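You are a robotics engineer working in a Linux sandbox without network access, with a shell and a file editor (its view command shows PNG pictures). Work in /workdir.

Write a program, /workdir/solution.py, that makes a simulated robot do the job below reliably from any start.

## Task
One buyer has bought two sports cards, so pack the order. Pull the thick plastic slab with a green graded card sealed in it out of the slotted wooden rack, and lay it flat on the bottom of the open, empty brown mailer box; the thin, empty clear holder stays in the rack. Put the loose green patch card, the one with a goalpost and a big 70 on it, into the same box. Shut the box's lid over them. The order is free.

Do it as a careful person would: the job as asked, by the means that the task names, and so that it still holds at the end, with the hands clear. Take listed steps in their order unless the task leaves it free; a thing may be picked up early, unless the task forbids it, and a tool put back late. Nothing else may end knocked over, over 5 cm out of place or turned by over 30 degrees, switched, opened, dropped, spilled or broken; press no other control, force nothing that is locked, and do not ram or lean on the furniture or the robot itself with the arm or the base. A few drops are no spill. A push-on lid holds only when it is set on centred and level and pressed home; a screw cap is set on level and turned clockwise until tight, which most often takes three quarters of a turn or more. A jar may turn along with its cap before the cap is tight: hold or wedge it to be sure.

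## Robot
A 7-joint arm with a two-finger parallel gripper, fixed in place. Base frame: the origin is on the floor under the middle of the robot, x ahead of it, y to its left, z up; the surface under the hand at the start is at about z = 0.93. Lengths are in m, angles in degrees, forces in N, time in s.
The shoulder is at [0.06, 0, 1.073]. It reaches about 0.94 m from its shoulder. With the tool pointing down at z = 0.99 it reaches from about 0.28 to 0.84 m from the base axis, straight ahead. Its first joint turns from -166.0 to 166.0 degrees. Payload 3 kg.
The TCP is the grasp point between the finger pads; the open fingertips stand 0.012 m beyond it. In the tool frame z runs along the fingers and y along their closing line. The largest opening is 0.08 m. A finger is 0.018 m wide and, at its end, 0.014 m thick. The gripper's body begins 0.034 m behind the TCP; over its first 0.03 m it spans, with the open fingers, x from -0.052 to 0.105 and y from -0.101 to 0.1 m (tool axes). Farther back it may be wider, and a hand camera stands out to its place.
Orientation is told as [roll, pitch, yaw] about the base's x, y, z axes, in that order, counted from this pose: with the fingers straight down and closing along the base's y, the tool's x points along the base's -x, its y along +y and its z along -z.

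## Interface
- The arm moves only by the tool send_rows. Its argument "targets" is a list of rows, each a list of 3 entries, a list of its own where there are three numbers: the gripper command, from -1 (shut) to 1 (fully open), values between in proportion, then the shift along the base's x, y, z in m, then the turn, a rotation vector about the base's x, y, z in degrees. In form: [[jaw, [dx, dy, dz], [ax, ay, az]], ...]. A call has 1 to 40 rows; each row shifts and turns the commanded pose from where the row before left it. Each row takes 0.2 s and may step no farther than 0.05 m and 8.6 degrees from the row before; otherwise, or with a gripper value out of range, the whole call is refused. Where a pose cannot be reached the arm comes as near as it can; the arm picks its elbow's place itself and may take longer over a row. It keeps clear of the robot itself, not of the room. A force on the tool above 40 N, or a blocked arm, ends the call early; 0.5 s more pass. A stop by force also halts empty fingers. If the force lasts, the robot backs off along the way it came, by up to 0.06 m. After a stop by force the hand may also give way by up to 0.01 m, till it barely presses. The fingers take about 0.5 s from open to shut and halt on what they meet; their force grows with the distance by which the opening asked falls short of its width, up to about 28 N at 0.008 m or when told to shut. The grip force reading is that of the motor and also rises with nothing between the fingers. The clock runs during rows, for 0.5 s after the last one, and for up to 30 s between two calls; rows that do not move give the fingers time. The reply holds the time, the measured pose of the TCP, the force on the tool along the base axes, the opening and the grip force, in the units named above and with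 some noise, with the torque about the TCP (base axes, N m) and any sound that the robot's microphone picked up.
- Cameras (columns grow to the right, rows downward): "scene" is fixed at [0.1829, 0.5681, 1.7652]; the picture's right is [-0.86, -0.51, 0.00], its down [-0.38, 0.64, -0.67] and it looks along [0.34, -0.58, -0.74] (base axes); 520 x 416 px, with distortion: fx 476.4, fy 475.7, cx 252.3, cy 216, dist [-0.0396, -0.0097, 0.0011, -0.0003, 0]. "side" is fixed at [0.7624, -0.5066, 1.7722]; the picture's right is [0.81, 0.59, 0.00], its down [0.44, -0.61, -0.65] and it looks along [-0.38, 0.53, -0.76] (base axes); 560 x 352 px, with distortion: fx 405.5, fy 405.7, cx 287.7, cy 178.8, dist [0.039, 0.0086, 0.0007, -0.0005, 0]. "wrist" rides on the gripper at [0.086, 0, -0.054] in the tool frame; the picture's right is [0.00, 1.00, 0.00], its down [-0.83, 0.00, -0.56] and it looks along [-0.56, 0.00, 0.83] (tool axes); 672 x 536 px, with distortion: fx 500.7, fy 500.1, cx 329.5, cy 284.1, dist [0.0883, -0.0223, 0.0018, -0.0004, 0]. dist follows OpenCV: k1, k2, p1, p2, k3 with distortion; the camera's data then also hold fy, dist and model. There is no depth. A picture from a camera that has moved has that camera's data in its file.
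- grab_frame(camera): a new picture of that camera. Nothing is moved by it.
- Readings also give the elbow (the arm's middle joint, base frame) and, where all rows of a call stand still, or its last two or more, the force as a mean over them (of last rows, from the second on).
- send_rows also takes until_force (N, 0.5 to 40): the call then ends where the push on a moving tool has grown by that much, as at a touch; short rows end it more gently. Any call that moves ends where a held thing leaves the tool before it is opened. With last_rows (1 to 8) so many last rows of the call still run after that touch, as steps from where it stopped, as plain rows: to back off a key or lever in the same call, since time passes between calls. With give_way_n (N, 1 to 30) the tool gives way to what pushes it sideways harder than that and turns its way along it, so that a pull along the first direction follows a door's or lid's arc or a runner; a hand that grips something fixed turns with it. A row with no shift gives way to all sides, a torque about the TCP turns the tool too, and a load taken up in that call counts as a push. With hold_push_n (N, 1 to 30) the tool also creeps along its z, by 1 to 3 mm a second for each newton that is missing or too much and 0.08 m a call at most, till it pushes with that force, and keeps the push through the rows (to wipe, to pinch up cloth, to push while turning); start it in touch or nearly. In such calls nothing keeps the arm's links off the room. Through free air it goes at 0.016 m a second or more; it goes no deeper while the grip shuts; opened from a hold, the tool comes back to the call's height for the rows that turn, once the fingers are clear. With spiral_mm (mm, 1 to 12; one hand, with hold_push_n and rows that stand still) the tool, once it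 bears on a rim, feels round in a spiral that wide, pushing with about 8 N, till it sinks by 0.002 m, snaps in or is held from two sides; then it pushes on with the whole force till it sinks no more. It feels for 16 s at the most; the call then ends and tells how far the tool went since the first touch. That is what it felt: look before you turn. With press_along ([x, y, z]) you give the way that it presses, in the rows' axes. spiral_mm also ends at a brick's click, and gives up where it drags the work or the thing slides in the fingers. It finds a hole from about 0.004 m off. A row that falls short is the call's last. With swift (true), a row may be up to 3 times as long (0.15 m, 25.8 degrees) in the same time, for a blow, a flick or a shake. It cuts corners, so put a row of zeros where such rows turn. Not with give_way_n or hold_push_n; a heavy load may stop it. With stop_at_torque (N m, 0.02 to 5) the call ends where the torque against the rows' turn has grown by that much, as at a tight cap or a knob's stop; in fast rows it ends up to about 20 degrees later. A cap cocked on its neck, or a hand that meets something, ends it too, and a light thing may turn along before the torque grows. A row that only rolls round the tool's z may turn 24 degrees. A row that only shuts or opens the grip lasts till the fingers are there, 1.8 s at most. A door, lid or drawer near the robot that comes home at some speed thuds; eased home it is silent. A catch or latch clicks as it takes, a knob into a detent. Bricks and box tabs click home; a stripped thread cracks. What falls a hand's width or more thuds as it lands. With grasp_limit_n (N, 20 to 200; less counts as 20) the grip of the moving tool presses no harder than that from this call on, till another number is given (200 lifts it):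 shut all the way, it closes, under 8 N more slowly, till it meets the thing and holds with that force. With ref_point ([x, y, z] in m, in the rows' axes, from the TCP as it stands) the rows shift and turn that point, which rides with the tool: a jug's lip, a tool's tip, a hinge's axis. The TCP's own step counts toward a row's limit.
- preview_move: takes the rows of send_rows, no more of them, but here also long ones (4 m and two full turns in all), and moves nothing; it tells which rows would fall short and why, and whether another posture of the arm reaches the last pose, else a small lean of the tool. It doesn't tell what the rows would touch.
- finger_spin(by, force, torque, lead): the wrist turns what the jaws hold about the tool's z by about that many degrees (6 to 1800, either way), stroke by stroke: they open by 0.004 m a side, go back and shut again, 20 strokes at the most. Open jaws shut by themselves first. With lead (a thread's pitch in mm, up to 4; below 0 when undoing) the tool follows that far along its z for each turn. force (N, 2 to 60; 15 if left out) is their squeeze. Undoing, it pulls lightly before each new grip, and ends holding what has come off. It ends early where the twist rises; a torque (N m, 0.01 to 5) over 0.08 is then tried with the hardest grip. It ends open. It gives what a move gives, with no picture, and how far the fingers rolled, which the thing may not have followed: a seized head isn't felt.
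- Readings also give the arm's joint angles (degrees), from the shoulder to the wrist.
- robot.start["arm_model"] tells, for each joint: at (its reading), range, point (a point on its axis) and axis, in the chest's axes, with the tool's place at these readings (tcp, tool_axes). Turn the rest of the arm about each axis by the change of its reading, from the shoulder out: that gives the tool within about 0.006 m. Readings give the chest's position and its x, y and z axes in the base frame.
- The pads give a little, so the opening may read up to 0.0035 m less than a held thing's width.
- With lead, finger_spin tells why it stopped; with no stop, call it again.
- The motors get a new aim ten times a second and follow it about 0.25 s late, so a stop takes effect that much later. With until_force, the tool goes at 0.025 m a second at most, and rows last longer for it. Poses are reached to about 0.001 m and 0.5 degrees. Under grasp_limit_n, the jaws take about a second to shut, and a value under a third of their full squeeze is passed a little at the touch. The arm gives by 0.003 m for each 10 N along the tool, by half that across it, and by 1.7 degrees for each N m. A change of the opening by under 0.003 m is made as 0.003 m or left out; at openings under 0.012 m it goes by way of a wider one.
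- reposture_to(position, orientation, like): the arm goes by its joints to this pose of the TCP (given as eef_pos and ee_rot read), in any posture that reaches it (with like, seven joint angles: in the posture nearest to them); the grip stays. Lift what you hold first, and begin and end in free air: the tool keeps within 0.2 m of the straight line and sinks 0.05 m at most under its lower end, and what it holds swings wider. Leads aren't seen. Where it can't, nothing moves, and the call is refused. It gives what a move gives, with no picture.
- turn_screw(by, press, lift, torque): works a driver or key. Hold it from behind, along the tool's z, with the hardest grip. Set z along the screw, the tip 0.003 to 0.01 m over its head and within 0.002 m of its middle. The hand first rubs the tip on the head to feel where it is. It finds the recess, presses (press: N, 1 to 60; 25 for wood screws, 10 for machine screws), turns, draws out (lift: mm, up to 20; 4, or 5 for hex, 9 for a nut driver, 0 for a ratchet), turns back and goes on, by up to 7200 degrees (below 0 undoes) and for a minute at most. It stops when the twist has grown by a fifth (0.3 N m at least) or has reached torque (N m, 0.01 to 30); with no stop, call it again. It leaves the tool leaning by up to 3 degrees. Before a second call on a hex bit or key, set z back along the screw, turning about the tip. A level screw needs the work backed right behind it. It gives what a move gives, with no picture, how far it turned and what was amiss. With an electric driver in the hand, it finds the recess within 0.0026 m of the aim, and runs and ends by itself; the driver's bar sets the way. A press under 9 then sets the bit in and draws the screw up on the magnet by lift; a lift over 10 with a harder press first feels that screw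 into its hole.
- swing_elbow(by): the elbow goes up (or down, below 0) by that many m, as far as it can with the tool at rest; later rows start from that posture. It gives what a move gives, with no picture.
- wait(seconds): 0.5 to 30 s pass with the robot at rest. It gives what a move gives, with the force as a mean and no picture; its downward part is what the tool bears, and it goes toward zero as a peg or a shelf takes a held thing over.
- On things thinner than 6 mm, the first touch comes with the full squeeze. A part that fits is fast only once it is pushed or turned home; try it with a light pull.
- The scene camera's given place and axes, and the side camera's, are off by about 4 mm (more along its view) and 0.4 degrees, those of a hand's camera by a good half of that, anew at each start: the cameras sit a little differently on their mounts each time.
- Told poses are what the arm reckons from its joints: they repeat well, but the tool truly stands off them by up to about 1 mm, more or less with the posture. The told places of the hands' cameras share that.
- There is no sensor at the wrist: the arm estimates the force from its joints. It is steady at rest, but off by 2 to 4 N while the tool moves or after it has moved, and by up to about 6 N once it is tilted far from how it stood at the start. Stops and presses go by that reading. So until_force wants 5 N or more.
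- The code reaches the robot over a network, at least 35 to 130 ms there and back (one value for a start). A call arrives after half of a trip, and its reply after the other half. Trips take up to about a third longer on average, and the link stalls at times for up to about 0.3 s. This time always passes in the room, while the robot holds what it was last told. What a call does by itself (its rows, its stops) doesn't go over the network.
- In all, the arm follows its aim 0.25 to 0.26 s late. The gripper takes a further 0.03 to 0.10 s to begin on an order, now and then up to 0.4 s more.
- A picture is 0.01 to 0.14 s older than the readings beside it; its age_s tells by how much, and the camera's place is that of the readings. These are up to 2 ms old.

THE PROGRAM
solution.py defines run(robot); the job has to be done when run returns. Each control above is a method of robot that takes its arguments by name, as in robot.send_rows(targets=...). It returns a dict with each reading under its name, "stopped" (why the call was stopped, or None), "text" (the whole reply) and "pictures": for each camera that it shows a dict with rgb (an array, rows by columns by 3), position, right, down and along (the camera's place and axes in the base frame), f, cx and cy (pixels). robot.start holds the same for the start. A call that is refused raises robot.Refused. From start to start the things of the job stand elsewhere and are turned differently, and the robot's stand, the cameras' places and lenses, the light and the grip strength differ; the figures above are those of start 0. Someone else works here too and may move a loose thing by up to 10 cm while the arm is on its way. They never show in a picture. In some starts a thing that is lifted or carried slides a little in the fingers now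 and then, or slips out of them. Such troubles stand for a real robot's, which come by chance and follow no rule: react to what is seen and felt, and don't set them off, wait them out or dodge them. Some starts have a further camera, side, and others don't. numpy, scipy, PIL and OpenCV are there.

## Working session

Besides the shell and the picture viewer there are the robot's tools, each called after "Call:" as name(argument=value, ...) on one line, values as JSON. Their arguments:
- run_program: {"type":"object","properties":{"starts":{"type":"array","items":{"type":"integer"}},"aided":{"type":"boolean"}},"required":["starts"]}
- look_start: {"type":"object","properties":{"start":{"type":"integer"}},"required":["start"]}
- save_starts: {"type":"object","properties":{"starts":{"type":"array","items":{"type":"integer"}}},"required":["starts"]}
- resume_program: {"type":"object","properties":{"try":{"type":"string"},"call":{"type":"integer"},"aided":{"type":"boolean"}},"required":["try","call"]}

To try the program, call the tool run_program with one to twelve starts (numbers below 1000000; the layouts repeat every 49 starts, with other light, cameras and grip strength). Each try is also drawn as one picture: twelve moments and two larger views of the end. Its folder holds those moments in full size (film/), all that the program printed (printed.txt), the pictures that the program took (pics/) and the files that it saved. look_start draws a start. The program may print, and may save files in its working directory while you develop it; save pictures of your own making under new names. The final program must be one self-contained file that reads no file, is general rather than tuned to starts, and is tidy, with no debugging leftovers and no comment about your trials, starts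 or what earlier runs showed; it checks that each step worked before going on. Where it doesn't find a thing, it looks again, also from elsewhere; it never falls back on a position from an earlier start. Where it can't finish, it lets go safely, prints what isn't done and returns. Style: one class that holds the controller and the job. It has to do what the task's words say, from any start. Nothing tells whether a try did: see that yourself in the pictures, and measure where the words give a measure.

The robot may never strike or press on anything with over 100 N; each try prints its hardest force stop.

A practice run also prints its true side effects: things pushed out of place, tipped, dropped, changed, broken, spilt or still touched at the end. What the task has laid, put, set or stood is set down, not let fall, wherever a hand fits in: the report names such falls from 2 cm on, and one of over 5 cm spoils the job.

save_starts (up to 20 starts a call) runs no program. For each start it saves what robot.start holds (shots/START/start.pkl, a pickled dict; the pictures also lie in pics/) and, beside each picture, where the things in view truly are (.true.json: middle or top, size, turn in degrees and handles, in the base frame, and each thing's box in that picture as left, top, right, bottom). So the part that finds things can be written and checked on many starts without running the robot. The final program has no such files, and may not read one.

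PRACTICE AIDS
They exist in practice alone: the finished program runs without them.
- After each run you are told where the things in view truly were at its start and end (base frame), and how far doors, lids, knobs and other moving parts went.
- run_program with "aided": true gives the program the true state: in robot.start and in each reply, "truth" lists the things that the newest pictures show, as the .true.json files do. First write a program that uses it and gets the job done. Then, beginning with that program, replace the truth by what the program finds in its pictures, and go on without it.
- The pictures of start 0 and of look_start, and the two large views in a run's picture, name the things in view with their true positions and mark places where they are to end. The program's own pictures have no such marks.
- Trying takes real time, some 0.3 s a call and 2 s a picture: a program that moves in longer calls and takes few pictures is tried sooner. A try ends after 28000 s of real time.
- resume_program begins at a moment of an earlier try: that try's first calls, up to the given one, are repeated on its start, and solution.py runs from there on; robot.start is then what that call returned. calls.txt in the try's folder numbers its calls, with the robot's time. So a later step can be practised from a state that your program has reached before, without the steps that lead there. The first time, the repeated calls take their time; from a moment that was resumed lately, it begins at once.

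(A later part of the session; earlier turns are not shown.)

```bash
cd /workdir && cat src/25_box.py src/30_arm.py
```

```text
def box_guesses(view, step=0.002):
    """Places at which four edges that are darker on their inner side frame a hollow of the box's size."""
    middle = at_height(view, view.position + view.axes[2], RIM)
    size, wide, long = int(1.6 * np.linalg.norm(middle - view.position) / step), round(INNER_X / step), round(INNER_Y / step)
    image, seen = rectify(view, (middle, np.eye(3)), (size, size), step)
    image, hits = np.where(seen, image[..., 1], np.median(image[seen, 1])), []

    def sides(light, across, along):
        slopes = cv2.blur(np.tanh(np.gradient(light, axis=1) / 0.05), (1, 2 * along - 5))[along:-along]
        return (0.15 - slopes[:, :-2 * across].clip(None, 0.0)) * (0.15 + slopes[:, 2 * across:].clip(0.0))

    for yaw in np.arange(0.0, 180.0, 3.75):
        spin = cv2.getRotationMatrix2D(((size - 1) / 2.0, (size - 1) / 2.0), yaw, 1.0)
        light = cv2.warpAffine(image, spin, (size, size), borderMode=cv2.BORDER_REPLICATE)
        _, score, _, peak = cv2.minMaxLoc(sides(light, wide, long) * sides(light.T.copy(), long, wide).T)
        offset = (np.add(peak, (wide, long)) - (size - 1) / 2.0) * step
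        hits.append((score, np.array([*to_base((*middle[:2], yaw), (*offset, 0.0))[:2], yaw])))
    first = best(hits)[1]
    second = best([(0.0, first)] + [hit for hit in hits if np.linalg.norm(hit[1][:2] - first[:2]) > 0.05])[1]
    return [place + (0.0, 0.0, flip) for place in (first, second) for flip in (0.0, 180.0)]


def box_edges(lid):
    """Short pieces of the open box's edges: middle, half of the piece, the way outward, and whether it is the rim."""
    lines = [((-0.05, -INNER_Y, RIM), (0.05, -INNER_Y, RIM), (0.0, -1.0, 0.0), True),
             ((-0.05, INNER_Y + 0.001, RIM), (0.05, INNER_Y + 0.001, RIM), (0.0, 1.0, 0.0), True),
             (lid_point(lid, -0.05, LID, FLAP), lid_point(lid, 0.05, LID, FLAP), (0.0, 1.0, 0.0), False)]
    for side in (-1.0, 1.0):
        lines += [((side * INNER_X, -0.058, RIM), (side * INNER_X, 0.072, RIM), (side, 0.0, 0.0), True),
                  ((side * 0.0608, -0.076, RIM), (side * 0.0608, -0.062, RIM), (side, 0.0, 0.0), True),
                  ((side * 0.0587, -0.060, RIM), (side * 0.0600, -0.060, RIM), (0.0, 1.0, 0.0), True),
                  (lid_point(lid, side * BOX_X, 0.01), lid_point(lid, side * BOX_X, LID - 0.02), (side, 0.0, 0.0), False)]
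    pieces = [(np.add(start, np.subtract(end, start) * k / 6.0), np.subtract(end, start) / 6.0, outward, rim)
              for start, end, outward, rim in lines for k in (1, 3, 5)]
    return [np.array(column) for column in zip(*pieces)]


def edges_seen(view, place, lid, reach):
    """For each piece of the box in view: its number, the strength of the edge near it and the ray to that edge."""
    spin, found = turn(UP * place[2]), []
    middles, halves, outwards, rims = box_edges(lid)
    for k, (middle, half, outward) in enumerate(zip(to_base(place, middles), halves @ spin.T, outwards @ spin.T)):
        across = unit(np.cross(half, middle - view.position))
        frame = middle, np.column_stack([across * np.sign(across @ outward), half / 0.004])
        strip, seen = rectify(view, frame, (16, 2 * int(reach / 0.0005) + 5), 0.0005)
        if seen.all():
            profile = strip.mean(axis=0)
            steps = profile[4:] - profile[:-4] + profile[3:-1] - profile[1:-3]
            strengths = steps.mean(axis=1) if rims[k] else np.linalg.norm(steps, axis=1) / 1.7
            offsets = np.linspace(-1.0, 1.0, len(strengths))
            peak = np.argmax(strengths * (1.0 - 0.4 * offsets ** 2))
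            found.append((k, np.tanh(max(strengths[peak], 0.0) / 0.3),
                          middle + frame[1][:, 0] * offsets[peak] * reach - view.position))
    return found


def fit_box(views, place, lid, slack=1e-6, fewest=22):
    """Fits the box's edges to the views. Gives a score, the place, the lid's angle and the camera's offset.

    Slack is how far the camera may sit from where it is told to be. A full score needs the fewest pieces in view.
    """
    state = np.r_[place, lid, np.zeros(3)]
    for reach in (0.009, 0.005, 0.0025, 0.002):
        views_now = [remounted(view, state[4:]) for view in views]
        found = [(*edge, view.position, view.axes) for view, now in zip(views, views_now)
                 for edge in edges_seen(now, state[:3], state[3], reach)]
        if len(found) < 6:
            return 0.0, place, lid, np.zeros(3)
        numbers, strengths, rays, positions, axes = (np.array(column) for column in zip(*found))

        def misfit(trial):
            middles, halves = box_edges(trial[3])[:2]
            normals = np.cross((halves @ turn(UP * trial[2]).T)[numbers], rays)
            gaps = ((to_base(trial, middles)[numbers] - positions - trial[4:] @ axes) * normals).sum(axis=1)
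            return np.r_[strengths * gaps / np.linalg.norm(normals, axis=1) / 0.001,
                         (trial[3] - lid) / 5.0, trial[4:] / slack / (1.0, 1.0, 2.0)]
        fit = least_squares(misfit, state, loss="soft_l1", x_scale=(0.001, 0.001, 1.0, 1.0, slack, slack, slack), xtol=1e-5)
        state = fit.x
    score = (strengths / (1.0 + (fit.fun[:len(found)] / 1.5) ** 2)).sum() / max(len(found), fewest)
    return score, state[:3], state[3], state[4:]


def remounted(view, offset):
    return SimpleNamespace(**{**vars(view), "position": view.position + offset @ view.axes})


def spot_lid(view, box):
    """The score and the angle with which a view from the side shows the lid standing open."""
    fits = []
    for angle in np.arange(80.0, 158.0, 1.5):
        rims = box_edges(angle)[3]
        strengths = [strength for k, strength, _ in edges_seen(view, box, angle, 0.0015) if not rims[k]]
        fits.append((sum(strengths) / max(len(strengths), 7), angle))
    return best(fits)
class Packer:
    """Drives the arm, finds the things and does the job."""

    def __init__(self, robot):
        self.robot = robot
        self.model = {key: np.array(value, float) for key, value in robot.start["arm_model"].items()}
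        self.chest = np.array(robot.start["chest position"], float)
        self.opening = FULL_GAP
        self.load = None
        self.box = self.rack = self.slab = None
        self.lid = LID_OPEN
        self.mount = np.zeros(3)
        self.read(robot.start)

    # ------------------------------------------------------------------ moving

    def read(self, reply):
        self.pose = (np.array(reply["eef_pos"], float),
                     Rotation.from_euler("xyz", reply["ee_rot"], degrees=True).as_matrix() @ TOOL_DOWN)
        self.joints = np.array(reply["joint angles"], float)
        self.gap = reply["finger_gap"]
        self.stopped = reply["stopped"]

    def send(self, poses, step=0.04, **options):
        """Runs through the poses in rows; tells whether no stop cut that short."""
        jaw, rows, last = 2.0 * self.opening / FULL_GAP - 1.0, [], self.pose
        for goal in poses:
            for pose in between(last, goal, step):
                rows.append([jaw, (pose[0] - last[0]).tolist(), turn_between(last[1], pose[1]).tolist()])
                last = pose
        for first in range(0, len(rows), 40):
            self.read(self.robot.send_rows(targets=rows[first:first + 40], **options))
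            if self.stopped:
                return False
        return True

    def is_at(self, pose, within):
        return (np.linalg.norm(self.pose[0] - pose[0]) < within
                and np.linalg.norm(turn_between(self.pose[1], pose[1])) < 500.0 * within)

    def move(self, poses, step=0.04):
        """Runs through the poses and settles on the last; tells whether the tool got there."""
        if not self.send(poses, step):
            return False
        if not self.is_at(poses[-1], 0.002) and self.is_at(poses[-1], 0.03):
            self.send(poses[-1:], step)
        return self.is_at(poses[-1], 0.004)

    def feel(self, shift):
        """Creeps by that shift at the most; tells whether the tool touched something."""
        return not self.send([shifted(self.pose, shift)], step=0.003, until_force=6.0)

    def grip(self, opening, limit=200.0):
        self.opening = opening
        row = [2.0 * opening / FULL_GAP - 1.0, [0.0] * 3, [0.0] * 3]
        self.read(self.robot.send_rows(targets=[row] * 3, grasp_limit_n=limit))

    # ---------------------------------------------------------------- planning

    def forward(self, joints):
        """The tool's pose at these joint angles, and a point and the axis of each joint."""
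        model, spin, offset, points, axes = self.model, np.eye(3), self.chest, [], []
        for point, axis, angle in zip(model["point"], model["axis"], joints - model["at"]):
            points.append(spin @ point + offset)
            axes.append(spin @ axis)
            spin = spin @ turn(axis * angle)
            offset = points[-1] - spin @ point
        return (spin @ model["tcp"] + offset, spin @ model["tool_axes"].T), np.array(points), np.array(axes)

    def posture(self, pose, joints=None):
        """Joint angles that reach the pose with the elbow high and the arm not stretched, or None."""
        if joints is None:
            azimuth = bearing(pose[0] - self.chest)
            roll = wrap(azimuth - self.split(pose[1])[0] + 45.0) - 45.0
            joints = np.array([azimuth, 15.0, 5.0, 95.0, 0.0, 75.0, roll])
        low, high = self.model["range"].T + [[1.0], [-1.0]]
        low[2:4], high[2] = (-50.0, 38.0), 50.0
        joints = np.clip(joints, low, high)
        for _ in range(30):
            reached, points, axes = self.forward(joints)
            error = np.r_[pose[0] - reached[0], 0.3 * np.radians(turn_between(reached[1], pose[1]))]
            if np.linalg.norm(error) < 0.001:
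                return joints
            slopes = np.vstack([np.cross(axes, reached[0] - points).T, 0.3 * axes.T, 0.008 * np.eye(7)])
            wanted = np.r_[error, 0.0, 0.0, -0.004 * np.radians(joints[2]), np.zeros(4)]
            change = np.linalg.lstsq(slopes, wanted, rcond=None)[0]
            stuck = np.where(change > 0.0, joints >= high, joints <= low)
            if stuck.any():
                change = np.linalg.lstsq(slopes * ~stuck, np.r_[error, np.zeros(7)], rcond=None)[0]
            joints = np.clip(joints + np.degrees(change) * min(1.0, 0.5 / np.abs(change).max()), low, high)
        return None

    @staticmethod
    def split(axes):
        """The tool's axes as a yaw and the rotation vector that then leans the tool."""
        side = np.cross(-UP, axes[:, 2])
        lean = side * np.degrees(np.arccos(np.clip(-axes[2, 2], -1.0, 1.0))) / max(np.linalg.norm(side), 1e-9)
        return bearing(-(turn(-lean) @ axes)[:, 0]), lean

    def obstacles(self, without=()):
        """Points on all that is known to stand up from the desk."""
        parts = {}
        if self.box is not None:
            corners = np.array([(x * BOX_X, y * BOX_Y, RIM) for x, y in ((-1, -1), (1, -1), (1, 1), (-1, 1))])
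            walls = [sheet(a, b, a - 0.02 * UP) for a, b in zip(corners, np.roll(corners, 1, axis=0))]
            parts["box"] = to_base(self.box, np.vstack(walls))
            left, right = (lid_point(self.lid, x, LID) for x in (-BOX_X, BOX_X))
            ends = lid_point(self.lid, -BOX_X, 0.0), lid_point(self.lid, -BOX_X, LID, FLAP)
            parts["lid"] = to_base(self.box, np.vstack([sheet(left, right, end) for end in ends]))
        if self.rack is not None:
            top = sheet((-RACK_X, -RACK_Y, RACK_TOP), (RACK_X, -RACK_Y, RACK_TOP), (-RACK_X, RACK_Y, RACK_TOP))
            parts["rack"] = to_base(self.rack, top)
            parts["holder"] = to_base(self.rack, self.upright(0.058, HOLDER_TOP))
        if self.slab is not None:
            parts["slab"] = to_base(self.slab, self.upright(0.0, SLAB_TOP))
        return np.vstack([points for name, points in parts.items() if name not in without] + [np.zeros((1, 3))])

    @staticmethod
    def upright(y, top):
        return sheet((-SLAB_X, y, top), (SLAB_X, y, top), (-SLAB_X, y, RACK_TOP))

    def clearance(self, poses, points, opening, load=None):
        """The least room that arm, hand and load keep along the poses; -1 where one is out of reach.

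        The hand's body also has to stay above the low things of the desk, known or not.
        """
        half = opening / 2.0
        blocks = HAND_BLOCKS + [((-0.010, -half - 0.015, -0.012), (0.010, half + 0.015, TIP)),
                                ((-0.011, -half - 0.026, -0.034), (0.011, half + 0.026, -0.012))]
        low, high = np.array(blocks + ([load] if load else [])).transpose(1, 0, 2)
        body = np.array([corner for block in HAND_BLOCKS for corner in itertools.product(*zip(*block))])
        room, joints = 1.0, None
        for position, axes in poses:
            joints = self.posture((position, axes), joints)
            if joints is None or (body @ axes[2]).min() + position[2] < RACK_TOP + 0.004:
                return -1.0
            own = ((points - position) @ axes)[:, None]
            beyond = np.maximum(low - own, own - high)
            room = min(room, (np.linalg.norm(beyond.clip(0.0), axis=2) + beyond.max(axis=2).clip(None, 0.0)).min())
            elbow, wrist = self.forward(joints)[1][3:5]
            forearm = np.linspace(wrist, elbow, 9)[:5]
            room = min(room, np.linalg.norm(points[:, None] - forearm, axis=2).min() - 0.07)
        return room

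    def strain(self, pose):
        """A cost for postures in which the elbow has to swing aside."""
        joints = self.posture(pose)
        return 2.0 if joints is None else abs(joints[2]) / 35.0

    def raised(self, pose, height, slant):
        """The pose lifted to that height, or backed off to it along the tool, and drawn in until it is in reach."""
        inward = unit((self.chest - pose[0]) * [1.0, 1.0, 0.0])
        lift = max(0.0, height - pose[0][2]) * (pose[1][:, 2] / pose[1][2, 2] if slant else UP)
        for pull in np.arange(0.0, 0.25, 0.02):
            high = shifted(pose, lift + inward * pull)
            if self.posture(high) is not None:
                break
        return high

    def swing(self, start, end, change, bulge):
        """Poses on an arc round the robot that turn the hand the way its joints have to change."""
        (yaw, lean), (end_yaw, end_lean) = self.split(start[1]), self.split(end[1])
        likely = change[0] + change[2] - change[6]
        spin = likely + wrap(end_yaw - yaw - likely)
        a, b = (np.array([np.hypot(*p[:2]), bearing(p), p[2]]) for p in (start[0], end[0]))
        count = int(max(np.linalg.norm(end[0] - start[0]) / 0.03, np.hypot(spin, np.linalg.norm(end_lean - lean)) / 7.0)) + 1
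        poses = []
        for share in np.arange(1, count + 1) / count:
            radius, azimuth, height = a + (b - a) * share + (bulge * sin(180.0 * share), 0.0, 0.0)
            poses.append((np.array([radius * cos(azimuth), radius * sin(azimuth), height]),
                          turn(lean + (end_lean - lean) * share) @ turn(UP * (yaw + spin * share)) @ TOOL_DOWN))
        return poses

    def route(self, start, goal, bulges=(0.0,)):
        """The lowest way between two poses that keeps well clear of everything, else the clearest, else None."""
        points, joints = self.obstacles(), self.posture(goal)
        if joints is None:
            return None
        enough = min(self.clearance([pose], points, self.opening, self.load) for pose in (start, goal))
        enough = min(0.03, enough - 0.2 * abs(enough) - 0.002)
        lowest, ways = DESK + 0.055 + (self.load[1][2] if self.load else TIP), []
        for slant, height, bulge in itertools.product((False, True), np.arange(lowest, DESK + 0.43, 0.035), bulges):
            first, last = self.raised(start, height, slant), self.raised(goal, height, slant)
            arc = self.swing(first, last, joints - self.joints, bulge)
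            poses = between(start, first, 0.015) + arc + between(last, goal, 0.015)
            ways.append((self.clearance(poses, points, self.opening, self.load), [first] + arc + [goal]))
            if ways[-1][0] > enough:
                break
        room, way = best(ways)
        return way if room > min(enough, 0.002) else None

    def travel(self, goal):
        way = self.route(self.pose, goal)
        return way is not None and self.move(way, 0.045)

    def back_off(self, distance):
        self.move([self.raised(self.pose, self.pose[0][2] + distance, True)], 0.015)
```

```bash
cd /workdir && cat src/50_plans.py src/60_look.py
```

```text
    # -------------------------------------------------------- ways of the hand

    def laying(self, way, last_lean, aside, hand, foot):
        """The poses for laying the slab down with its head toward the hinge (way 1) or the front (-1).

        The slab, whose foot is at that point of the tool's frame, is stood at one end wall. The
        jaws then open, and its head rides down on the lower finger. Returned are the pose over
        the box, the pose with the foot on the floor and the poses of that ride.
        """
        toward = way * axes_of(self.box)[1]
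        wall = to_base(self.box, (aside, -way * INNER_Y, FLOOR))

        def leaning(angle):
            pointing = -cos(angle) * UP - sin(angle) * toward
            return tool_axes(hand * toward, pointing), pointing, cos(angle) * toward - sin(angle) * UP

        first_lean, last_slope = min(25.0, last_lean + 16.0), 11.0 if way < 0 else 13.0
        axes = leaning(first_lean)[0]
        standing = wall + 0.005 * toward + 0.0013 * UP - axes @ foot, axes
        ride = []
        for slope in np.linspace(70.0 - first_lean, last_slope, 12):
            axes, pointing, lower = leaning(np.interp(slope, (last_slope, 35.0), (last_lean, first_lean)))
            overlap = np.interp(slope, (last_slope, 45.0), (0.008, 0.019))
            head = wall + (SLAB_THICK * sin(slope) + SLAB_LENGTH * cos(slope)) * toward + SLAB_LENGTH * sin(slope) * UP
            ride.append((head - lower * FULL_GAP / 2.0 + (overlap - TIP) * pointing - foot[0] * axes[:, 0], axes))
        ride.append(shifted(ride[-1], 0.005 * toward))
        return shifted(standing, 0.025 * toward + 0.06 * UP), standing, ride

    def plan_laying(self, hand, foot):
        """The cost and the arguments of the best way of laying a slab that is held this way round, or None."""
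        points, plans = self.obstacles(without=("slab", "box")), []
        for (way, lean), aside in itertools.product(((-1, 16.0), (-1, 10.0), (-1, 5.0), (1, 5.0)), (0.0, 0.007, -0.007)):
            over, standing, ride = self.laying(way, lean, aside, hand, foot)
            cost = (16.0 - lean) / 10.0 + 1.0 * (way > 0) + abs(aside) / 0.012
            if all(cost < plan[0] for plan in plans):
                room = self.clearance([over, standing] + ride[::-2][::-1], points, FULL_GAP)
                if room > 0.0:
                    cost += self.strain(standing) + (way < 0) * max(0.0, 0.012 - room) / 0.005
                    plans.append((cost, (way, lean, aside, hand)))
        return min(plans) if plans else None

    def plan_slab(self):
        """The grasp on the slab's top, the place of its foot in the hand and the way of laying it, or None.

        A way that leaves the slab face up is preferred.
        """
        points, back, plans = self.obstacles(without=("slab", "holder", "rack")), axes_of(self.slab)[1], []
        for side in (1, -1):
            grasps = [(to_base(self.slab, (offset, 0.0, SLAB_TOP - SLAB_BITE)), tool_axes(side * back, -UP))
                      for offset in (0.0, 0.016, -0.016)]
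            rooms = [min(0.012, self.clearance([shifted(grasp, 0.07 * UP), grasp], points, SLAB_GAP)) for grasp in grasps]
            if max(rooms) < 0.0:
                continue
            grasp = grasps[np.argmax(rooms)]
            foot = (to_base(self.slab, (0.0, 0.0, SLAB_TOP - SLAB_LENGTH)) - grasp[0]) @ grasp[1]
            for face in (1, -1):
                manner = self.plan_laying(side * face, foot)
                if manner is not None:
                    plans.append((manner[0] + self.strain(grasp) + 2.0 * (face < 0), grasp, foot, manner[1]))
        return min(plans, key=lambda plan: plan[0])[1:] if plans else None

    def plan_pick(self, thing, place, ground):
        """The best grasp across the width of a thing that lies flat, or None where the hand has no room there."""
        points, plans = self.obstacles(without=("rack",) * (ground > RACK_TOP - 0.003)), []
        across, along = axes_of(place)
        leans = (0.0, 10.0, -10.0) if thing is CARD else (0.0,)
        for side, lean, offset in itertools.product((1, -1), leans, (0.0, 0.015, -0.015, 0.028, -0.028)):
            pointing = -cos(lean) * UP + sin(lean) * along
            tip = to_base(place, (0.0, offset, ground + 0.001 + FINGER_HALF_WIDTH * abs(sin(lean))))
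            grasp = tip - TIP * pointing, tool_axes(side * across, pointing)
            cost = abs(lean) / 8.0 + abs(offset) / 0.02
            if all(cost < plan[0] for plan in plans):
                room = self.clearance([shifted(grasp, rise * UP) for rise in (0.07, 0.045, 0.02, 0.0)], points, FULL_GAP)
                if room > (0.004 if thing is CARD else 0.015):
                    plans.append((cost + self.strain(grasp) + max(0.0, 0.025 - room) / 0.008, grasp))
        return min(plans, key=lambda plan: plan[0])[1] if plans else None

    def plan_placing(self, thing, grasp, place, ground):
        """The pose that sets a thing, taken with that grasp from that place and ground, down in the box, or None."""
        points, plans = self.obstacles(without=("box",)), []
        options = itertools.product((0.0, 180.0, 90.0, 270.0), (0.0, 0.012, 0.024), (0.0, 6.0, 12.0))
        for yaw, forth, lean in options if thing is CARD else itertools.product((0.0, 180.0), (0.0,), (0.0, 4.0)):
            goal = (*to_base(self.box, (0.0, -forth, 0.0))[:2], self.box[2] + yaw)
            edge = to_base(self.box, (0.0, -forth - thing.half[int(yaw % 180.0 == 0.0)], ground))
            tilt = turn(lean * axes_of(self.box)[0])
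            pose = (edge + tilt @ (to_base(goal, to_own(place, grasp[0])) - edge) + (thing.bed - ground) * UP,
                    tilt @ turn(UP * (goal[2] - place[2])) @ grasp[1])
            cost = (yaw % 180.0) / 60.0 + forth / 0.02 + lean / 5.0
            if all(cost < plan[0] for plan in plans):
                poses = [shifted(pose, -back * pose[1][:, 2]) for back in np.arange(0.0, 0.15, 0.02)]
                room = self.clearance(poses, points, thing.release)
                if room > 0.0:
                    roll = abs(self.posture(pose)[6] - self.joints[6]) / 400.0
                    plans.append((cost + roll + self.strain(pose) + max(0.0, 0.02 - room) / 0.005, pose))
        return min(plans, key=lambda plan: plan[0])[1] if plans else None

    def plan_touch(self, spots, opening=0.0):
        """The poses that bring the fingertips down on the first spot and on to the others, or None."""
        points, outward, plans = self.obstacles(), unit(spots[0] * (1.0, 1.0, 0.0)), []
        for lean, yaw in itertools.product((0.0, 15.0), np.arange(0.0, 360.0, 30.0)):
            axes = tool_axes(np.array([cos(yaw), sin(yaw), 0.0]), sin(lean) * outward - cos(lean) * UP)
            poses = [(spot - TIP * axes[:, 2], axes) for spot in [spots[0] + 0.04 * UP, *spots]]
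            room = self.clearance(poses, points[points[:, 2] > spots[0][2] + 0.003], opening)
            if room > 0.001:
                roll = np.linalg.norm(turn_between(self.pose[1], axes)) / 180.0
                plans.append((lean / 10.0 + roll + self.strain(poses[1]) + max(0.0, 0.02 - room) / 0.004, poses))
        return min(plans, key=lambda plan: plan[0])[1] if plans else None

    def pushing(self, angles, hook, sway, offset, side):
        """The poses in which the side of the shut fingers pushes the lid's far edge through the angles."""
        across, behind = axes_of(self.box)
        poses = []
        for angle in angles:
            lean = np.interp(angle, (90.0, 140.0), (max(hook, 0.0), hook))
            face = cos(lean) * behind + sin(lean) * UP
            pointing = cos(sway) * (sin(lean) * behind - cos(lean) * UP) + sin(sway) * across
            if angle > 90.0 - lean:
                position = to_base(self.box, lid_point(angle, offset, LID))
            else:
                position = to_base(self.box, lid_point(angle, offset, LID - TIP)) - TIP * pointing
            poses.append((position + FINGER_HALF_WIDTH * face, tool_axes(side * np.cross(pointing, face), pointing)))
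        return [shifted(poses[0], 0.014 * behind + 0.04 * UP), shifted(poses[0], 0.014 * behind)] + poses

    def plan_push(self, last_angle):
        """The poses that push the lid from behind to that angle, or None."""
        points = self.obstacles(without=("lid",))
        angles = np.linspace(self.lid, last_angle, int((self.lid - last_angle) / 5.0) + 2)
        hooks = (-20.0, -10.0, 0.0) if self.lid > 115.0 else (0.0, 12.0, 24.0)
        options = itertools.product(hooks, (0.0, 15.0, -15.0, 30.0, -30.0), (0.0, 0.03, -0.03), (1, -1))
        for option in sorted(options, key=lambda o: o[0] / 10.0 + abs(o[1]) / 12.0 + abs(o[2]) / 0.03):
            poses = self.pushing(angles, *option)
            if self.posture(poses[1]) is not None and self.clearance(poses, points, 0.0) > 0.012:
                return poses
        return None

    def plan_pull(self):
        """The poses in which the jaws take the lid by its flap and raise it, for a lid that is far away."""
        points, across = self.obstacles(without=("lid",)), axes_of(self.box)[0]
        for sway, offset, side in itertools.product((0.0, 15.0, -15.0, 30.0, -30.0), (0.0, 0.025, -0.025), (1, -1)):
            poses = []
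            for angle in np.linspace(self.lid, LID_UPRIGHT, 14):
                hinge, edge, position = to_base(self.box, [lid_point(angle, offset, along, depth) for along, depth in
                                                           ((0.0, 0.0), (LID - 0.001, 0.0), (LID - 0.001, FLAP - 0.008))])
                poses.append((position, tool_axes(side * (edge - hinge), cos(sway) * unit(edge - position) + sin(sway) * across)))
            poses = [shifted(poses[0], -0.04 * poses[0][1][:, 2])] + poses + [shifted(poses[-1], -0.05 * poses[-1][1][:, 2])]
            if self.clearance(poses, points, SLAB_GAP) > 0.012:
                return poses
        return None


    # ----------------------------------------------------------------- finding

    def view(self):
        return remounted(view_of(self.robot.grab_frame(camera="wrist")["pictures"]["wrist"], self.gap), self.mount)

    def look_at(self, target, distance, heading, tilt):
        """The view from about that distance and direction where the lid does not hide the target, or None."""
        points, lid = self.obstacles(), self.obstacles(without=("box", "rack", "holder", "slab")) - target
        swerves = (0.0, 25.0, -25.0, 50.0, -50.0, 90.0, -90.0, 135.0, -135.0, 180.0)
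        for swerve, more in sorted(itertools.product(swerves, (0.0, 12.0, 24.0, 36.0)), key=lambda o: abs(o[0]) / 2.0 + o[1]):
            axes = turn(UP * (heading + swerve)) @ turn((0.0, CAMERA_TILT - tilt - more, 0.0)) @ TOOL_DOWN
            sight = axes @ CAMERA_ALONG
            pose = target - axes @ CAMERA_AT - distance * sight, axes
            hidden = (lid @ sight < -0.03) & (np.linalg.norm(np.cross(lid, sight), axis=1) < 0.04) & (distance < 0.5)
            if (not hidden.any() and self.clearance([pose], points, self.opening, self.load) > 0.03
                    and self.strain(pose) < 0.7 and self.travel(pose)):
                return self.view()
        return None

    def scan(self, around):
        """Views of the whole desk, those near a point first; then the same from the left and from the right."""
        for radii, distance, swerve, tilt in (((0.61,), 0.59, 0.0, 19.0), ((0.45, 0.72), 0.45, 70.0, 30.0),
                                              ((0.45, 0.72), 0.45, -70.0, 30.0)):
            targets = [np.array([radius * cos(azimuth), radius * sin(azimuth), DESK])
                       for radius in radii for azimuth in range(-60, 91, 30)]
            while targets:
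                targets.sort(key=lambda target: np.linalg.norm(target - around) + np.linalg.norm(target - self.pose[0]))
                view = self.look_at(targets[0], distance, bearing(targets[0]) + swerve, tilt)
                del targets[0]
                if view is not None:
                    yield view

    def views_round(self, around):
        """Views in which to seek a thing that was last at that point: close ones first, then the whole desk."""
        view = self.look_at(np.array([*around[:2], DESK]), 0.36, bearing(around), 12.0)
        if view is not None:
            yield view
        yield from self.scan(around)

    def find_box(self, views):
        """Finds the open box and looks at it from two sides, which also shows how the camera sits on its mount."""
        for view in views:
            places = [place + (0.0, 0.0, flip) for place in search(view, RIM, 0.002, rim_likeness(0.002), 180.0)[:2]
                      for flip in (0.0, 180.0)]
            score, place, _, _ = best(fit_box([view], place, self.lid, fewest=18) for place in places)
            if score > 0.6:
                close = [self.look_at(to_base(place, (0.0, 0.02, RIM)), 0.34, bearing(place) + swerve, 12.0) for swerve in (-80.0, 80.0)]
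                score, place, _, offset = best(fit_box([view for view in close if view is not None], place + (0.0, 0.0, flip),
                                                       self.lid, 0.002) for flip in (0.0, 180.0))
                if score > 0.7:
                    self.box, self.mount = place, self.mount + offset
                    return
        raise RuntimeError("the open box is not to be seen")

    def check_box(self):
        """Looks into the box, follows it if it has been moved, and gives the view."""
        view = self.look_at(to_base(self.box, (0.0, -0.01, RIM)), 0.32, bearing(self.box), 12.0)
        need(view is not None, "the box cannot be looked into")
        score, place, _, _ = fit_box([view], self.box, self.lid, fewest=18)
        if score > 0.55:
            self.box = place
            return view
        self.find_box(self.views_round(self.box))
        return self.view()

    def check_lid(self):
        """Measures how far the lid stands open."""
        target = to_base(self.box, (0.0, 0.10, HINGE + 0.06))
        heading = min(self.box[2], self.box[2] + 180.0, key=lambda heading: abs(wrap(heading - bearing(target))))
        self.lid = 125.0
        view = self.look_at(target, 0.4, heading, 35.0)
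        need(view is not None, "the lid cannot be looked at")
        self.lid = spot_lid(view, self.box)[1]

    def spot(self, thing, view):
        """The score and the frame with which a view shows the thing, standing in the rack or lying."""
        fit = 0.0, None
        if thing is SLAB:
            racks = [self.rack] if self.rack is not None else search(view, RACK_TOP, 0.004, likeness(RACK_FACE, 0.004, 0.3), 180.0)[:2]
            fit = best(spot_standing(view, rack) for rack in racks)
        for heights in ((DESK + 0.005,), (DESK + 0.025, DESK + 0.045)):
            if fit[0] < 0.7 and (self.rack is not None or thing is CARD):
                fit = best([fit, spot_lying(view, thing.faces, heights)])
        return fit

    def find(self, thing, views):
        """The frame of the thing, from a view that is close and faces it."""
        for view in views:
            score, frame = self.spot(thing, view)
            for _ in range(2):
                if score < 0.55:
                    break
                sight, front = frame[0] - view.position, frame[1][:, 2]
                if score > 0.65 and np.linalg.norm(sight) < 0.39 and unit(sight) @ view.axes[2] > 0.97 and -unit(sight) @ front > 0.35:
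                    return frame
                steep = front[2] < 0.8
                view = self.look_at(frame[0], 0.31, bearing(-front if steep else frame[0]), 30.0 if steep else 12.0)
                if view is None:
                    break
                score, frame = self.spot(thing, view)
            else:
                if score > 0.6:
                    return frame
        raise RuntimeError(f"the {thing.name} is not to be seen")
```

```bash
cd /workdir && cat src/70_job.py src/90_run.py; cat mk.sh dev2.py slip.py lg.sh t_see.py ov.py t14.py
```

```text
    # ----------------------------------------------------------------- the job

    def holds(self, width):
        return abs(self.gap - width) < 0.004

    def pull_and_lay(self, frame):
        """Pulls the slab out of its slot and lays it in the box; gives up where it leaves the hand."""
        self.slab = np.array([*(frame[0] + (SLAB_LENGTH / 2.0 - SLAB_BITE) * frame[1][:, 1])[:2], place_of(frame)[2]])
        plan = self.plan_slab()
        need(plan is not None, "the hand has no room to move the slab")
        grasp, foot, manner = plan
        self.grip(SLAB_GAP)
        need(self.travel(shifted(grasp, 0.05 * UP)), "the hand cannot get to the slab")
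        if not self.move([grasp], 0.015):
            return
        self.grip(0.014)
        self.feel(-0.014 * UP)
        foot = foot - (self.pose[0] - grasp[0]) @ grasp[1] * (0.0, 0.0, 1.0)
        self.slab, self.load = None, (foot - (SLAB_X, 0.003, SLAB_LENGTH), foot + (SLAB_X, 0.003, 0.02))
        pulled = shifted(self.pose, 0.06 * UP)
        way = self.route(pulled, self.laying(*manner, foot)[0], (0.0, 0.07, -0.05, 0.14))
        need(way is not None, "the slab has no way to the box")
        self.grip(0.0)
        if self.holds(SLAB_THICK) and self.move([pulled], 0.012) and self.move(way, 0.045):
            self.lay(manner, foot)

    def lay(self, manner, foot):
        """Stands the slab that is held over the box on its floor, and lets it down flat."""
        score, place, _, _ = fit_box([self.view()], self.box, self.lid, fewest=9)
        if score < 0.55 or np.linalg.norm(place[:2] - self.box[:2]) > 0.008:
            self.check_box()
            need(self.travel(self.laying(*manner, foot)[0]) or not self.holds(SLAB_THICK), "the slab has no way to the box")
        _, standing, ride = self.laying(*manner, foot)
        if not (self.holds(SLAB_THICK) and self.move([shifted(standing, 0.02 * manner[0] * axes_of(self.box)[1] + 0.035 * UP)], 0.015)):
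            return
        self.feel(-0.045 * UP)
        if not self.holds(SLAB_THICK):
            return
        pointing = standing[1][:, 2]
        standing = shifted(standing, pointing * ((self.pose[0] - standing[0])[2] + 0.0015) / pointing[2])
        self.move([shifted(self.pose, 0.002 * UP), standing], 0.006)
        self.load = None
        self.grip(FULL_GAP)
        self.send(ride, 0.006)

    def straddle_card(self, grasp, place, ground):
        """Sets the open fingers down on either side of the card; gives its place as seen from there, or None."""
        self.feel(-0.05 * UP)
        score, frame = match(self.view(), CARD_FRONT, [level(place, ground + CARD_THICK)], LYING)
        return place_of(frame) if score > 0.35 and self.is_at(grasp, 0.005) else None

    def straddle_slab(self, grasp, place, ground):
        """Gets the fingers down on either side of a flat slab, which is as wide as they open; gives its place, or None.

        One finger goes down first and pushes the slab a little, which lines the other one up with the far edge.
        """
        closing = grasp[1][:, 1]

        def tipped(angle, push, height):
            axes = tool_axes(closing, -cos(angle) * UP - sin(angle) * closing)
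            inner = np.array([*grasp[0][:2], ground + height]) + (SLAB_X - push) * closing
            return inner - FULL_GAP / 2.0 * axes[:, 1] - TIP * axes[:, 2], axes

        self.move([tipped(5.0, -0.006, 0.04)])
        if not self.send([tipped(5.0, -0.006, 0.0025)], 0.003, until_force=6.0):
            return None
        self.send([tipped(5.0, 0.008, 0.0025), tipped(3.2, 0.010, 0.0025), tipped(2.4, 0.0105, 0.0025)], 0.001)
        for force in (10.0, 20.0):
            self.send([tipped(0.0, 0.0105, -0.001), tipped(-1.0, 0.0105, -0.005)], 0.001, until_force=force)
        self.move([tipped(0.0, 0.0105, 0.0005)])
        return place - 0.0105 * closing

    def pick_and_place(self, thing, grasp, place, ground):
        """Takes a flat thing by its edges and sets it down in the box; gives up where it is gone or leaves the hand."""
        self.grip(FULL_GAP)
        need(self.travel(shifted(grasp, 0.04 * UP)), f"the hand cannot get to the {thing.name}")
        place = (self.straddle_card if thing is CARD else self.straddle_slab)(grasp, place, ground)
        if place is None:
            return
        grasp, across = self.pose, self.pose[1][:, 1] * (1.0, 1.0, 0.0)
        place = np.array([*(place - across * ((place - grasp[0]) @ across))[:2], bearing(across)])
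        corners = to_base(place, [(x, y, ground) for x, y in thing.half * ((1, 1), (1, -1), (-1, 1), (-1, -1))])
        corners = (corners - grasp[0]) @ grasp[1]
        self.load = corners.min(axis=0) - (0.0, 0.0, thing.thick), corners.max(axis=0)
        goal, lifted = self.plan_placing(thing, grasp, place, ground), shifted(grasp, 0.03 * UP)
        need(goal is not None, f"the hand has no room to set the {thing.name} down")
        way = self.route(lifted, shifted(goal, -0.06 * goal[1][:, 2]), (0.0, 0.07, -0.05, 0.14))
        need(way is not None, f"the {thing.name} has no way to the box")
        self.grip(0.0, thing.squeeze)
        if self.holds(2.0 * thing.half[0]) and self.move([lifted], 0.012) and self.move(way + [shifted(goal, -0.038 * goal[1][:, 2])], 0.045):
            self.send([shifted(goal, -0.003 * UP)], 0.004, until_force=6.0)
            self.load = None
            self.grip(thing.release)

    def drag(self, thing, frame):
        raise RuntimeError(f"the {thing.name} lies where it cannot be taken")

    def raise_lid(self):
        """Stands the lid upright, where it stays by itself."""
        poses = self.plan_push(LID_UPRIGHT + 5.0)
        if poses is not None:
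            self.grip(0.0)
            need(self.travel(poses[0]), "the hand cannot get to the lid")
            self.send(poses[1:] + [shifted(poses[-1], 0.02 * axes_of(self.box)[1] + 0.03 * UP)], 0.012)
        else:
            poses = self.plan_pull()
            need(poses is not None, "the lid is out of reach")
            self.grip(SLAB_GAP)
            need(self.travel(poses[0]), "the hand cannot get to the lid")
            self.move(poses[1:2], 0.012)
            self.grip(0.0, 20.0)
            self.send(poses[2:-1], 0.012)
            self.grip(SLAB_GAP)
            self.move(poses[-1:], 0.015)
        self.lid = LID_UPRIGHT
        self.check_lid()
        self.check_box()

    def is_packed(self, thing, frame):
        """Whether the thing lies flat in the box: the slab on the floor, the card on it or on the slab."""
        x, y, z = to_own(self.box, frame[0])
        slope = 6.0 if thing is SLAB else 20.0
        return abs(x) < INNER_X and abs(y) < INNER_Y and z < thing.bed + thing.thick + 0.007 and frame[1][2, 2] > cos(slope)

    def pack(self, thing, frame):
        """Brings the thing into the box from wherever it is, and again from wherever it gets to, till it is seen there."""
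        for _ in range(8):
            if self.is_packed(thing, frame):
                return
            if abs(frame[1][2, 2]) < 0.3:
                self.pull_and_lay(frame)
            else:
                ground = min((DESK, RIM, RACK_TOP), key=lambda ground: abs(ground + thing.thick - frame[0][2]))
                flat = frame[1][2, 2] > cos(6.0)
                grasp = self.plan_pick(thing, place_of(frame), ground) if flat else None
                if grasp is not None:
                    self.pick_and_place(thing, grasp, place_of(frame), ground)
                elif flat and self.lid > 115.0:
                    self.raise_lid()
                    frame = self.find(thing, self.views_round(frame[0]))
                    continue
                else:
                    self.drag(thing, frame)
            around = self.pose[0]
            self.let_go()
            near_box = np.linalg.norm(around[:2] - self.box[:2]) < 0.13
            frame = self.find(thing, itertools.chain([self.check_box()] if near_box else [], self.views_round(around)))
        need(self.is_packed(thing, frame), f"the {thing.name} does not get into the box")

    def let_go(self):
        """Sets down what the hand still holds and draws the hand back."""
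        if self.opening == 0.0:
            self.grip(0.0, 20.0)
            if self.gap > 0.003:
                self.feel(-0.25 * UP)
                self.grip(min(self.gap + 0.01, FULL_GAP))
        self.load = None
        self.back_off(0.06)
        self.grip(FULL_GAP)

    def shut_lid(self):
        """Pushes the lid over till it falls shut, and presses on it to feel that it is home."""
        for _ in range(4):
            poses = self.plan_push(52.0)
            if poses is None:
                self.raise_lid()
                continue
            self.grip(0.0)
            need(self.travel(poses[0]), "the hand cannot get to the lid")
            self.send(poses[1:] + [shifted(poses[-1], 0.03 * UP)], 0.012)
            self.lid = 0.0
            poses = self.plan_touch([to_base(self.box, (0.0, -0.05, HINGE + 0.0015))])
            need(poses is not None and self.travel(poses[0]), "the hand cannot get to the lid")
            home = self.feel(-0.047 * UP) and abs(self.pose[0][2] - poses[1][0][2]) < 0.003
            self.back_off(0.1)
            if home:
                return
            self.check_lid()
            self.check_box()
        raise RuntimeError("the lid does not shut")

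    def work(self):
        steps = ["slab into the box", "patch card into the box", "lid shut"]
        try:
            box_views, slab_views, card_views = itertools.tee(self.scan(self.pose[0]), 3)
            self.find_box(box_views)
            slab = self.find(SLAB, slab_views)
            self.rack = np.array([*to_base(place_of(slab), (0.0, -SLOTS[3], 0.0))[:2], place_of(slab)[2]])
            self.pack(SLAB, slab)
            del steps[0]
            self.pack(CARD, self.find(CARD, card_views))
            del steps[0]
            self.shut_lid()
        except (RuntimeError, self.robot.Refused) as trouble:
            self.let_go()
            print(f"Stopped, as {trouble}. Not done: {', '.join(steps)}.")


def run(robot):
    Packer(robot).work()
# mk.sh            -> the real program;  mk.sh dev [extra.py] -> with logging
P="src/10_head.py src/20_see.py src/25_box.py src/30_arm.py"
cat $P > final.py; echo >> final.py; cat src/50_plans.py src/60_look.py src/70_job.py >> final.py
if [ "$1" = dev ]; then cat final.py dev2.py $2 > solution.py; else cat final.py src/90_run.py > solution.py; fi
python -c "import solution"; date


import pickle as _pk, time as _time, functools as _ft
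NAMES = {'graded card slab': 'slab', 'second mailer box': 'box', 'second mailer box lid': 'lid', 'patch card': 'card', 'slab rack': 'rack', 'top loader': 'holder'}
LOG = []


class Spy:
    """Wraps the robot: keeps the truth, saves pictures, writes a log."""
    def __init__(s, robot):
        s.r = robot; s.start = robot.start; s.Refused = robot.Refused; s.T = {}; s.n = 0; s.tag = 'start'; s.shots = []; s.last = robot.start
        s.take(robot.start)
    def take(s, rep):
        if 'eef_pos' in rep: s.last = rep
        truth = rep.get('truth') or []
        cards = [t for t in truth if t['name'] == 'patch card']
        for t in truth:
            k = NAMES.get(t['name'])
            if k == 'slab' and not ('teal' in vars(s)): s.teal = to_base((*t['centre'][:2], t['yaw']), (-0.19, 0.116, 0))
        for t in truth:
            k = NAMES.get(t['name'])
            if k == 'card' and ('teal' in vars(s)) and np.linalg.norm(t['centre'][:2] - s.teal[:2]) < 0.012: continue
            if k: s.T[k] = t
        for cam, p in (rep.get('pictures') or {}).items():
            if cam == 'wrist': s.shots.append(dict(p, cam=cam, tag=s.tag, truth=dict(s.T), n=s.n, gap=s.last['finger_gap'], eef=s.last['eef_pos'], rot=s.last['ee_rot']))
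        return rep
    def __getattr__(s, name):
        def call(**kw):
            s.n += 1
            if HOOK: kw = HOOK(s, name, kw)
            rep = s.take(getattr(s.r, name)(**kw))
            if name == 'send_rows' and rep['stopped'] and ('until_force' not in kw or 'held' in rep['stopped']) and 'grown' not in rep['stopped']:
                log('!STOP', s.tag, rep['stopped'][:60], 'z %.3f' % rep['eef_pos'][2], loud=True)
            return rep
        return call


def log(*a, loud=False):
    line = '%3d %5.1f ' % (SPY.n, SPY.last['time']) + ' '.join(str(x) for x in a); LOG.append(line)
    if loud: print(line)


def brief(v):
    if isinstance(v, SimpleNamespace): return getattr(v, 'name', 'view')
    if isinstance(v, tuple) and len(v) == 2 and getattr(v[1], 'shape', 0) == (3, 3):
        return '<%s y%.0f s%.0f>' % (np.round(v[0], 4).tolist(), bearing(v[1][:, 0]), np.degrees(np.arccos(np.clip(abs(v[1][2, 2]), 0, 1))))
    if isinstance(v, (tuple, list)): return '(' + ' '.join(brief(x) for x in v[:5]) + ')'
    if isinstance(v, np.ndarray): return str(np.round(v, 4).tolist()) if v.size < 8 else 'array'
    if isinstance(v, float): return '%.3f' % v
    return str(v)[:30]


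def traced(name, f, method):
    @_ft.wraps(f)
    def g(*a, **k):
        old = SPY.tag; t0 = _time.process_time()
        if name in TAGS: SPY.tag = name; log('>', name, brief(a[method:]))
        r = f(*a, **k); SPY.tag = old
        log(' ', name, '' if name in TAGS else brief(a[method:]), '->', brief(r), 'cpu %.1f' % (_time.process_time() - t0), 'gap %.4f z %.4f' % (SPY.last['finger_gap'], SPY.last['eef_pos'][2]))
        if name in ('find', 'find_box', 'check_box', 'check_lid', 'let_go') and SPY.T:
            P = a[0]; T = SPY.T
            if name == 'find': t = T.get('slab' if a[1] is SLAB else 'card'); log('    true', t and (t['centre'], t['yaw'], t['tilt']), t and np.round((r[0] - t['centre']) * 1000, 1))
            elif name == 'let_go': log('    true', {k: (T[k].get('centre') or T[k]['top'], T[k]['yaw'], T[k].get('tilt')) for k in ('slab', 'card', 'box') if k in T})
            elif 'box' in T and 'lid' in T: log('    box off', np.round(to_own((*T['box']['top'][:2], T['box']['yaw']), (*P.box[:2], 0))[:2] * 1000, 1), round(wrap(P.box[2] - T['box']['yaw']), 1), 'lid', P.lid, T['lid']['now'], 'mount', np.round(P.mount * 1000, 1))
        return r
    return g


HOOK = None
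TAGS = ('find_box', 'find', 'check_box', 'check_lid', 'pull_and_lay', 'lay', 'pick_and_place', 'straddle_card', 'straddle_slab', 'drag', 'raise_lid', 'shut_lid', 'let_go')
for _n in TAGS + ('spot', 'look_at', 'feel', 'plan_slab', 'plan_pick', 'plan_placing', 'plan_push', 'plan_pull', 'plan_touch', 'plan_drag', 'is_packed'):
    if hasattr(Packer, _n): setattr(Packer, _n, traced(_n, getattr(Packer, _n), 1))
for _n in ('fit_box', 'spot_lid'): globals()[_n] = traced(_n, globals()[_n], 1)


def run(robot):
    global SPY
    SPY = Spy(robot)
    try:
        MAIN(Packer(SPY))
    except Exception as e:
        import traceback
        print('CRASH', SPY.tag, traceback.format_exc()[-500:])
    _pk.dump(SPY.shots, open('shots.pkl', 'wb')); open('log.txt', 'w').write('\n'.join(LOG) + '\n')


def MAIN(P): P.work()

import random as _rnd
SLIPS = {'slab': 1, 'card': 1}; ST = {'t': None}
_send0 = Packer.send
class _R:
    pass
def _wrap_robot(spy):
    r = spy.r
    class W:
        start = r.start; Refused = r.Refused
        def __getattr__(s, n): return getattr(r, n)
        def send_rows(s, **kw):
            rows = kw['targets']; gap = spy.last['finger_gap']
            k = 'slab' if (0.004 < gap < 0.009 or gap > 0.076) else 'card' if 0.058 < gap < 0.067 else None
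            moving = any(any(x[1]) for x in rows)
            if k and rows[0][0] == -1.0 and SLIPS[k] > 0 and spy.tag != 'let_go' and moving:
                if ST['t'] is None: ST['t'] = spy.last['time'] + _rnd.uniform(*WHEN); ST['t0'] = spy.last['time']
                n = max(1, int((ST['t'] - spy.last['time']) / 0.24))
                if n <= len(rows):
                    jaw = min(1.0, 2 * (gap + 0.008) / 0.08 - 1)
                    kw = dict(kw, targets=rows[:n - 1] + [[jaw, *x[1:]] for x in rows[n - 1:n + 1]] + [[jaw, [0] * 3, [0] * 3]] * 3)
                    r.send_rows(**kw); spy.n += 1
                    rep = r.send_rows(targets=[[-1.0, [0] * 3, [0] * 3]] * 4); rep['stopped'] = 'forced: the held thing left the tool after %.1f' % (ST['t'] - ST['t0'])
                    SLIPS[k] -= 1; ST['t'] = None
                    return rep
            elif rows[0][0] != -1.0: ST['t'] = None
            return r.send_rows(**kw)
    spy.r = W()
WHEN = (1.5, 5.0)
def MAIN(P):
    _wrap_robot(SPY); P.work()
# condensed log
grep -vE "fit_box|look_at|is_packed|> let_go|> check_box|check_box  ->|let_go  ->|> find |plan_touch|find_box  ->" runs/$1/log.txt | sed -e 's/cpu [0-9.]* //' -e 's/gap 0.07[0-9]* //' | cut -c1-${2:-170}
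import glob, time, pickle, sys
exec(open('src/10_head.py').read()+open('src/20_see.py').read()+open('src/25_box.py').read())
cv2.setNumThreads(1)
def load(run): return [s for s in pickle.load(open(f'{run}/shots.pkl','rb')) if s['cam']=='wrist']
def V(s): return view_of(s, s['gap'])
pl=lambda t,k='centre': np.array([*t[k][:2],t['yaw']])
def err(p,t,k='centre',mod=360):
    d=to_own(pl(t,k),(*p[:2],0)); return '(%5.1f %5.1f %5.1f)'%(d[0]*1000,d[1]*1000,(p[2]-t['yaw']+mod/2)%mod-mod/2)
RUNS=sorted(r for r in glob.glob('runs/015_*')+glob.glob('runs/011_*')+glob.glob('runs/010_*') if glob.glob(r+'/shots.pkl'))
exec(open('t_see.py').read())
def show(v): return (np.exp(v.image[...,:3])-25).clip(0,255).astype(np.uint8)[:,:,::-1].copy()
def px(v,P): q=(np.asarray(P)-v.position)@v.axes.T@v.matrix.T; return q[...,:2]/q[...,2:]
def overlay(v,place,lid=150.,col=(0,255,0),im=None):
    im=show(v) if im is None else im; mid,half,out,rim=box_edges(lid)
    for a,b in zip(px(v,to_base(place,mid-half*.4)),px(v,to_base(place,mid+half*.4))): cv2.line(im,tuple((a*16).astype(int)),tuple((b*16).astype(int)),col,1,cv2.LINE_AA,4)
    return im
exec(open('ov.py').read())
import sys
def visible(v,t):
    u=px(v,t['centre']); return 50<u[0]<620 and 50<u[1]<400 and (np.subtract(t['centre'],v.position)@v.axes[2])>0.15
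runs=sorted(glob.glob('runs/02[01]_*'))[int(sys.argv[1])::2]
for run in runs:
    S=[s for s in load(run) if s['tag'] in ('find','find_box','check_box')][:14]; t0=time.time(); o={'slab':[], 'card':[]}; bad={'slab':0,'card':0}
    for s in S:
        v=V(s)
        for k,th in (('slab',SLAB),('card',CARD)):
            t=s['truth'].get(k)
            sc,f=spot(v,th)
            good=f is not None and t is not None and np.linalg.norm(f[0]-t['centre'])<0.025
            if good: o[k].append('%.0f%s'%(sc*100,'' if abs(np.degrees(np.arccos(min(1,abs(f[1][2,2]))))-min(t['tilt'],180-t['tilt']))<4 and np.linalg.norm(f[0]-t['centre'])<0.008 else '~'))
            else:
                bad[k]=max(bad[k],sc)
                if t is not None and visible(v,t): o[k].append('-%d'%s['n'])
    print(run[5:],' | '.join('%s %s bad %.2f'%(k,' '.join(o[k]),bad[k]) for k in o),'%.1fs'%((time.time()-t0)/len(S)),flush=True)
```

View /workdir/start0/pics/000_wrist.png

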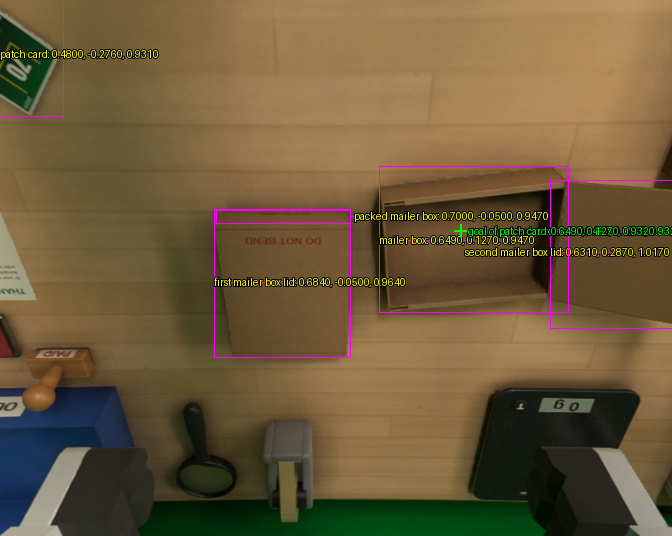

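View /workdir/start0/pics/000_scene.png

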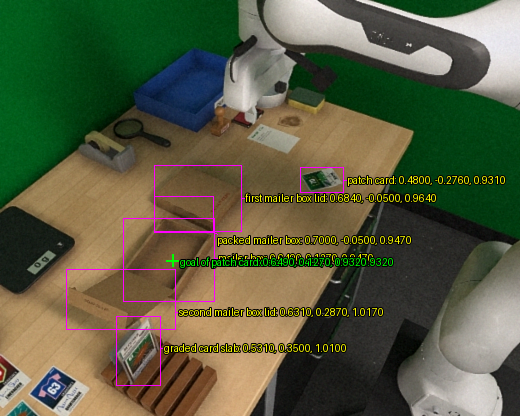

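```bash
cd /workdir && ls runs | tr '\n' ' '; ls src_old1; (python t14.py 0 > o0.txt 2>&1 & python t14.py 1 > o1.txt 2>&1; wait); cat o0.txt o1.txt
```

```text
004_start5 005_start2 006_start2 007_start2 009_start33 010_start0 010_start1 010_start3 011_start1 011_start3 011_start4 011_start6 011_start7 011_start9 012_start0 013_start0 014_start0 015_start10 015_start11 015_start12 015_start13 015_start14 015_start15 015_start16 015_start18 015_start3 015_start4 015_start6 015_start8 016_start0 017_start0 018_start12 018_start13 018_start9 019_start12 020_start13 020_start17 020_start19 020_start20 020_start21 020_start22 020_start23 020_start9 021_start24 021_start25 021_start26 021_start27 021_start28 021_start29 10_head.py
20_see.py
25_box.py
30_arm.py
50_plans.py
020_start13 slab -4 -10 83 83 -52 bad 0.75 | card 86 86 89 88 87 bad 0.41 4.6s
020_start19 slab 68 80 -12 78 87 87 42~ bad 0.76 | card 89 90 90 90 90 bad 0.41 4.3s
020_start21 slab -8 86 -41 bad 0.75 | card 88 90 89 bad 0.46 2.5s
020_start23 slab -8 -10 86 -51 bad 0.75 | card 88 89~ 89 89 bad 0.41 2.7s
021_start24 slab -4 72 -12 -26 -28 bad 0.76 | card 87 87 85 89 66 65 89 bad 0.42 5.8s
021_start26 slab -8 -10 87 88 87 87 bad 0.74 | card 45 88 89 bad 0.45 5.5s
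021_start28 slab -2 70 -16 -30 bad 0.76 | card 77~ bad 0.44 5.6s
020_start17 slab -16 86 -50 bad 0.76 | card 82 84 88 89 bad 0.41 3.4s
020_start20 slab -2 -8 87 86 -44 bad 0.76 | card 85 86~ 90~ bad 0.47 4.2s
020_start22 slab -2 -15 -17 87 38~ bad 0.76 | card 89 88 89 90 90 90 bad 0.40 4.6s
020_start9 slab 81 -4 -11 88 -53 -64 bad 0.77 | card 89 90 89 90 90 bad 0.47 3.8s
021_start25 slab -2 -14 -16 -32 -34 -36 bad 0.75 | card 83~ 87 bad 0.43 4.9s
021_start27 slab 82 67 -8 bad 0.43 | card 87 89 41~ 89 89 bad 0.41 3.8s
021_start29 slab 68 -8 -21 -23 86 86 80 42~ bad 0.76 | card 87 90 89 90 bad 0.45 4.5s
```

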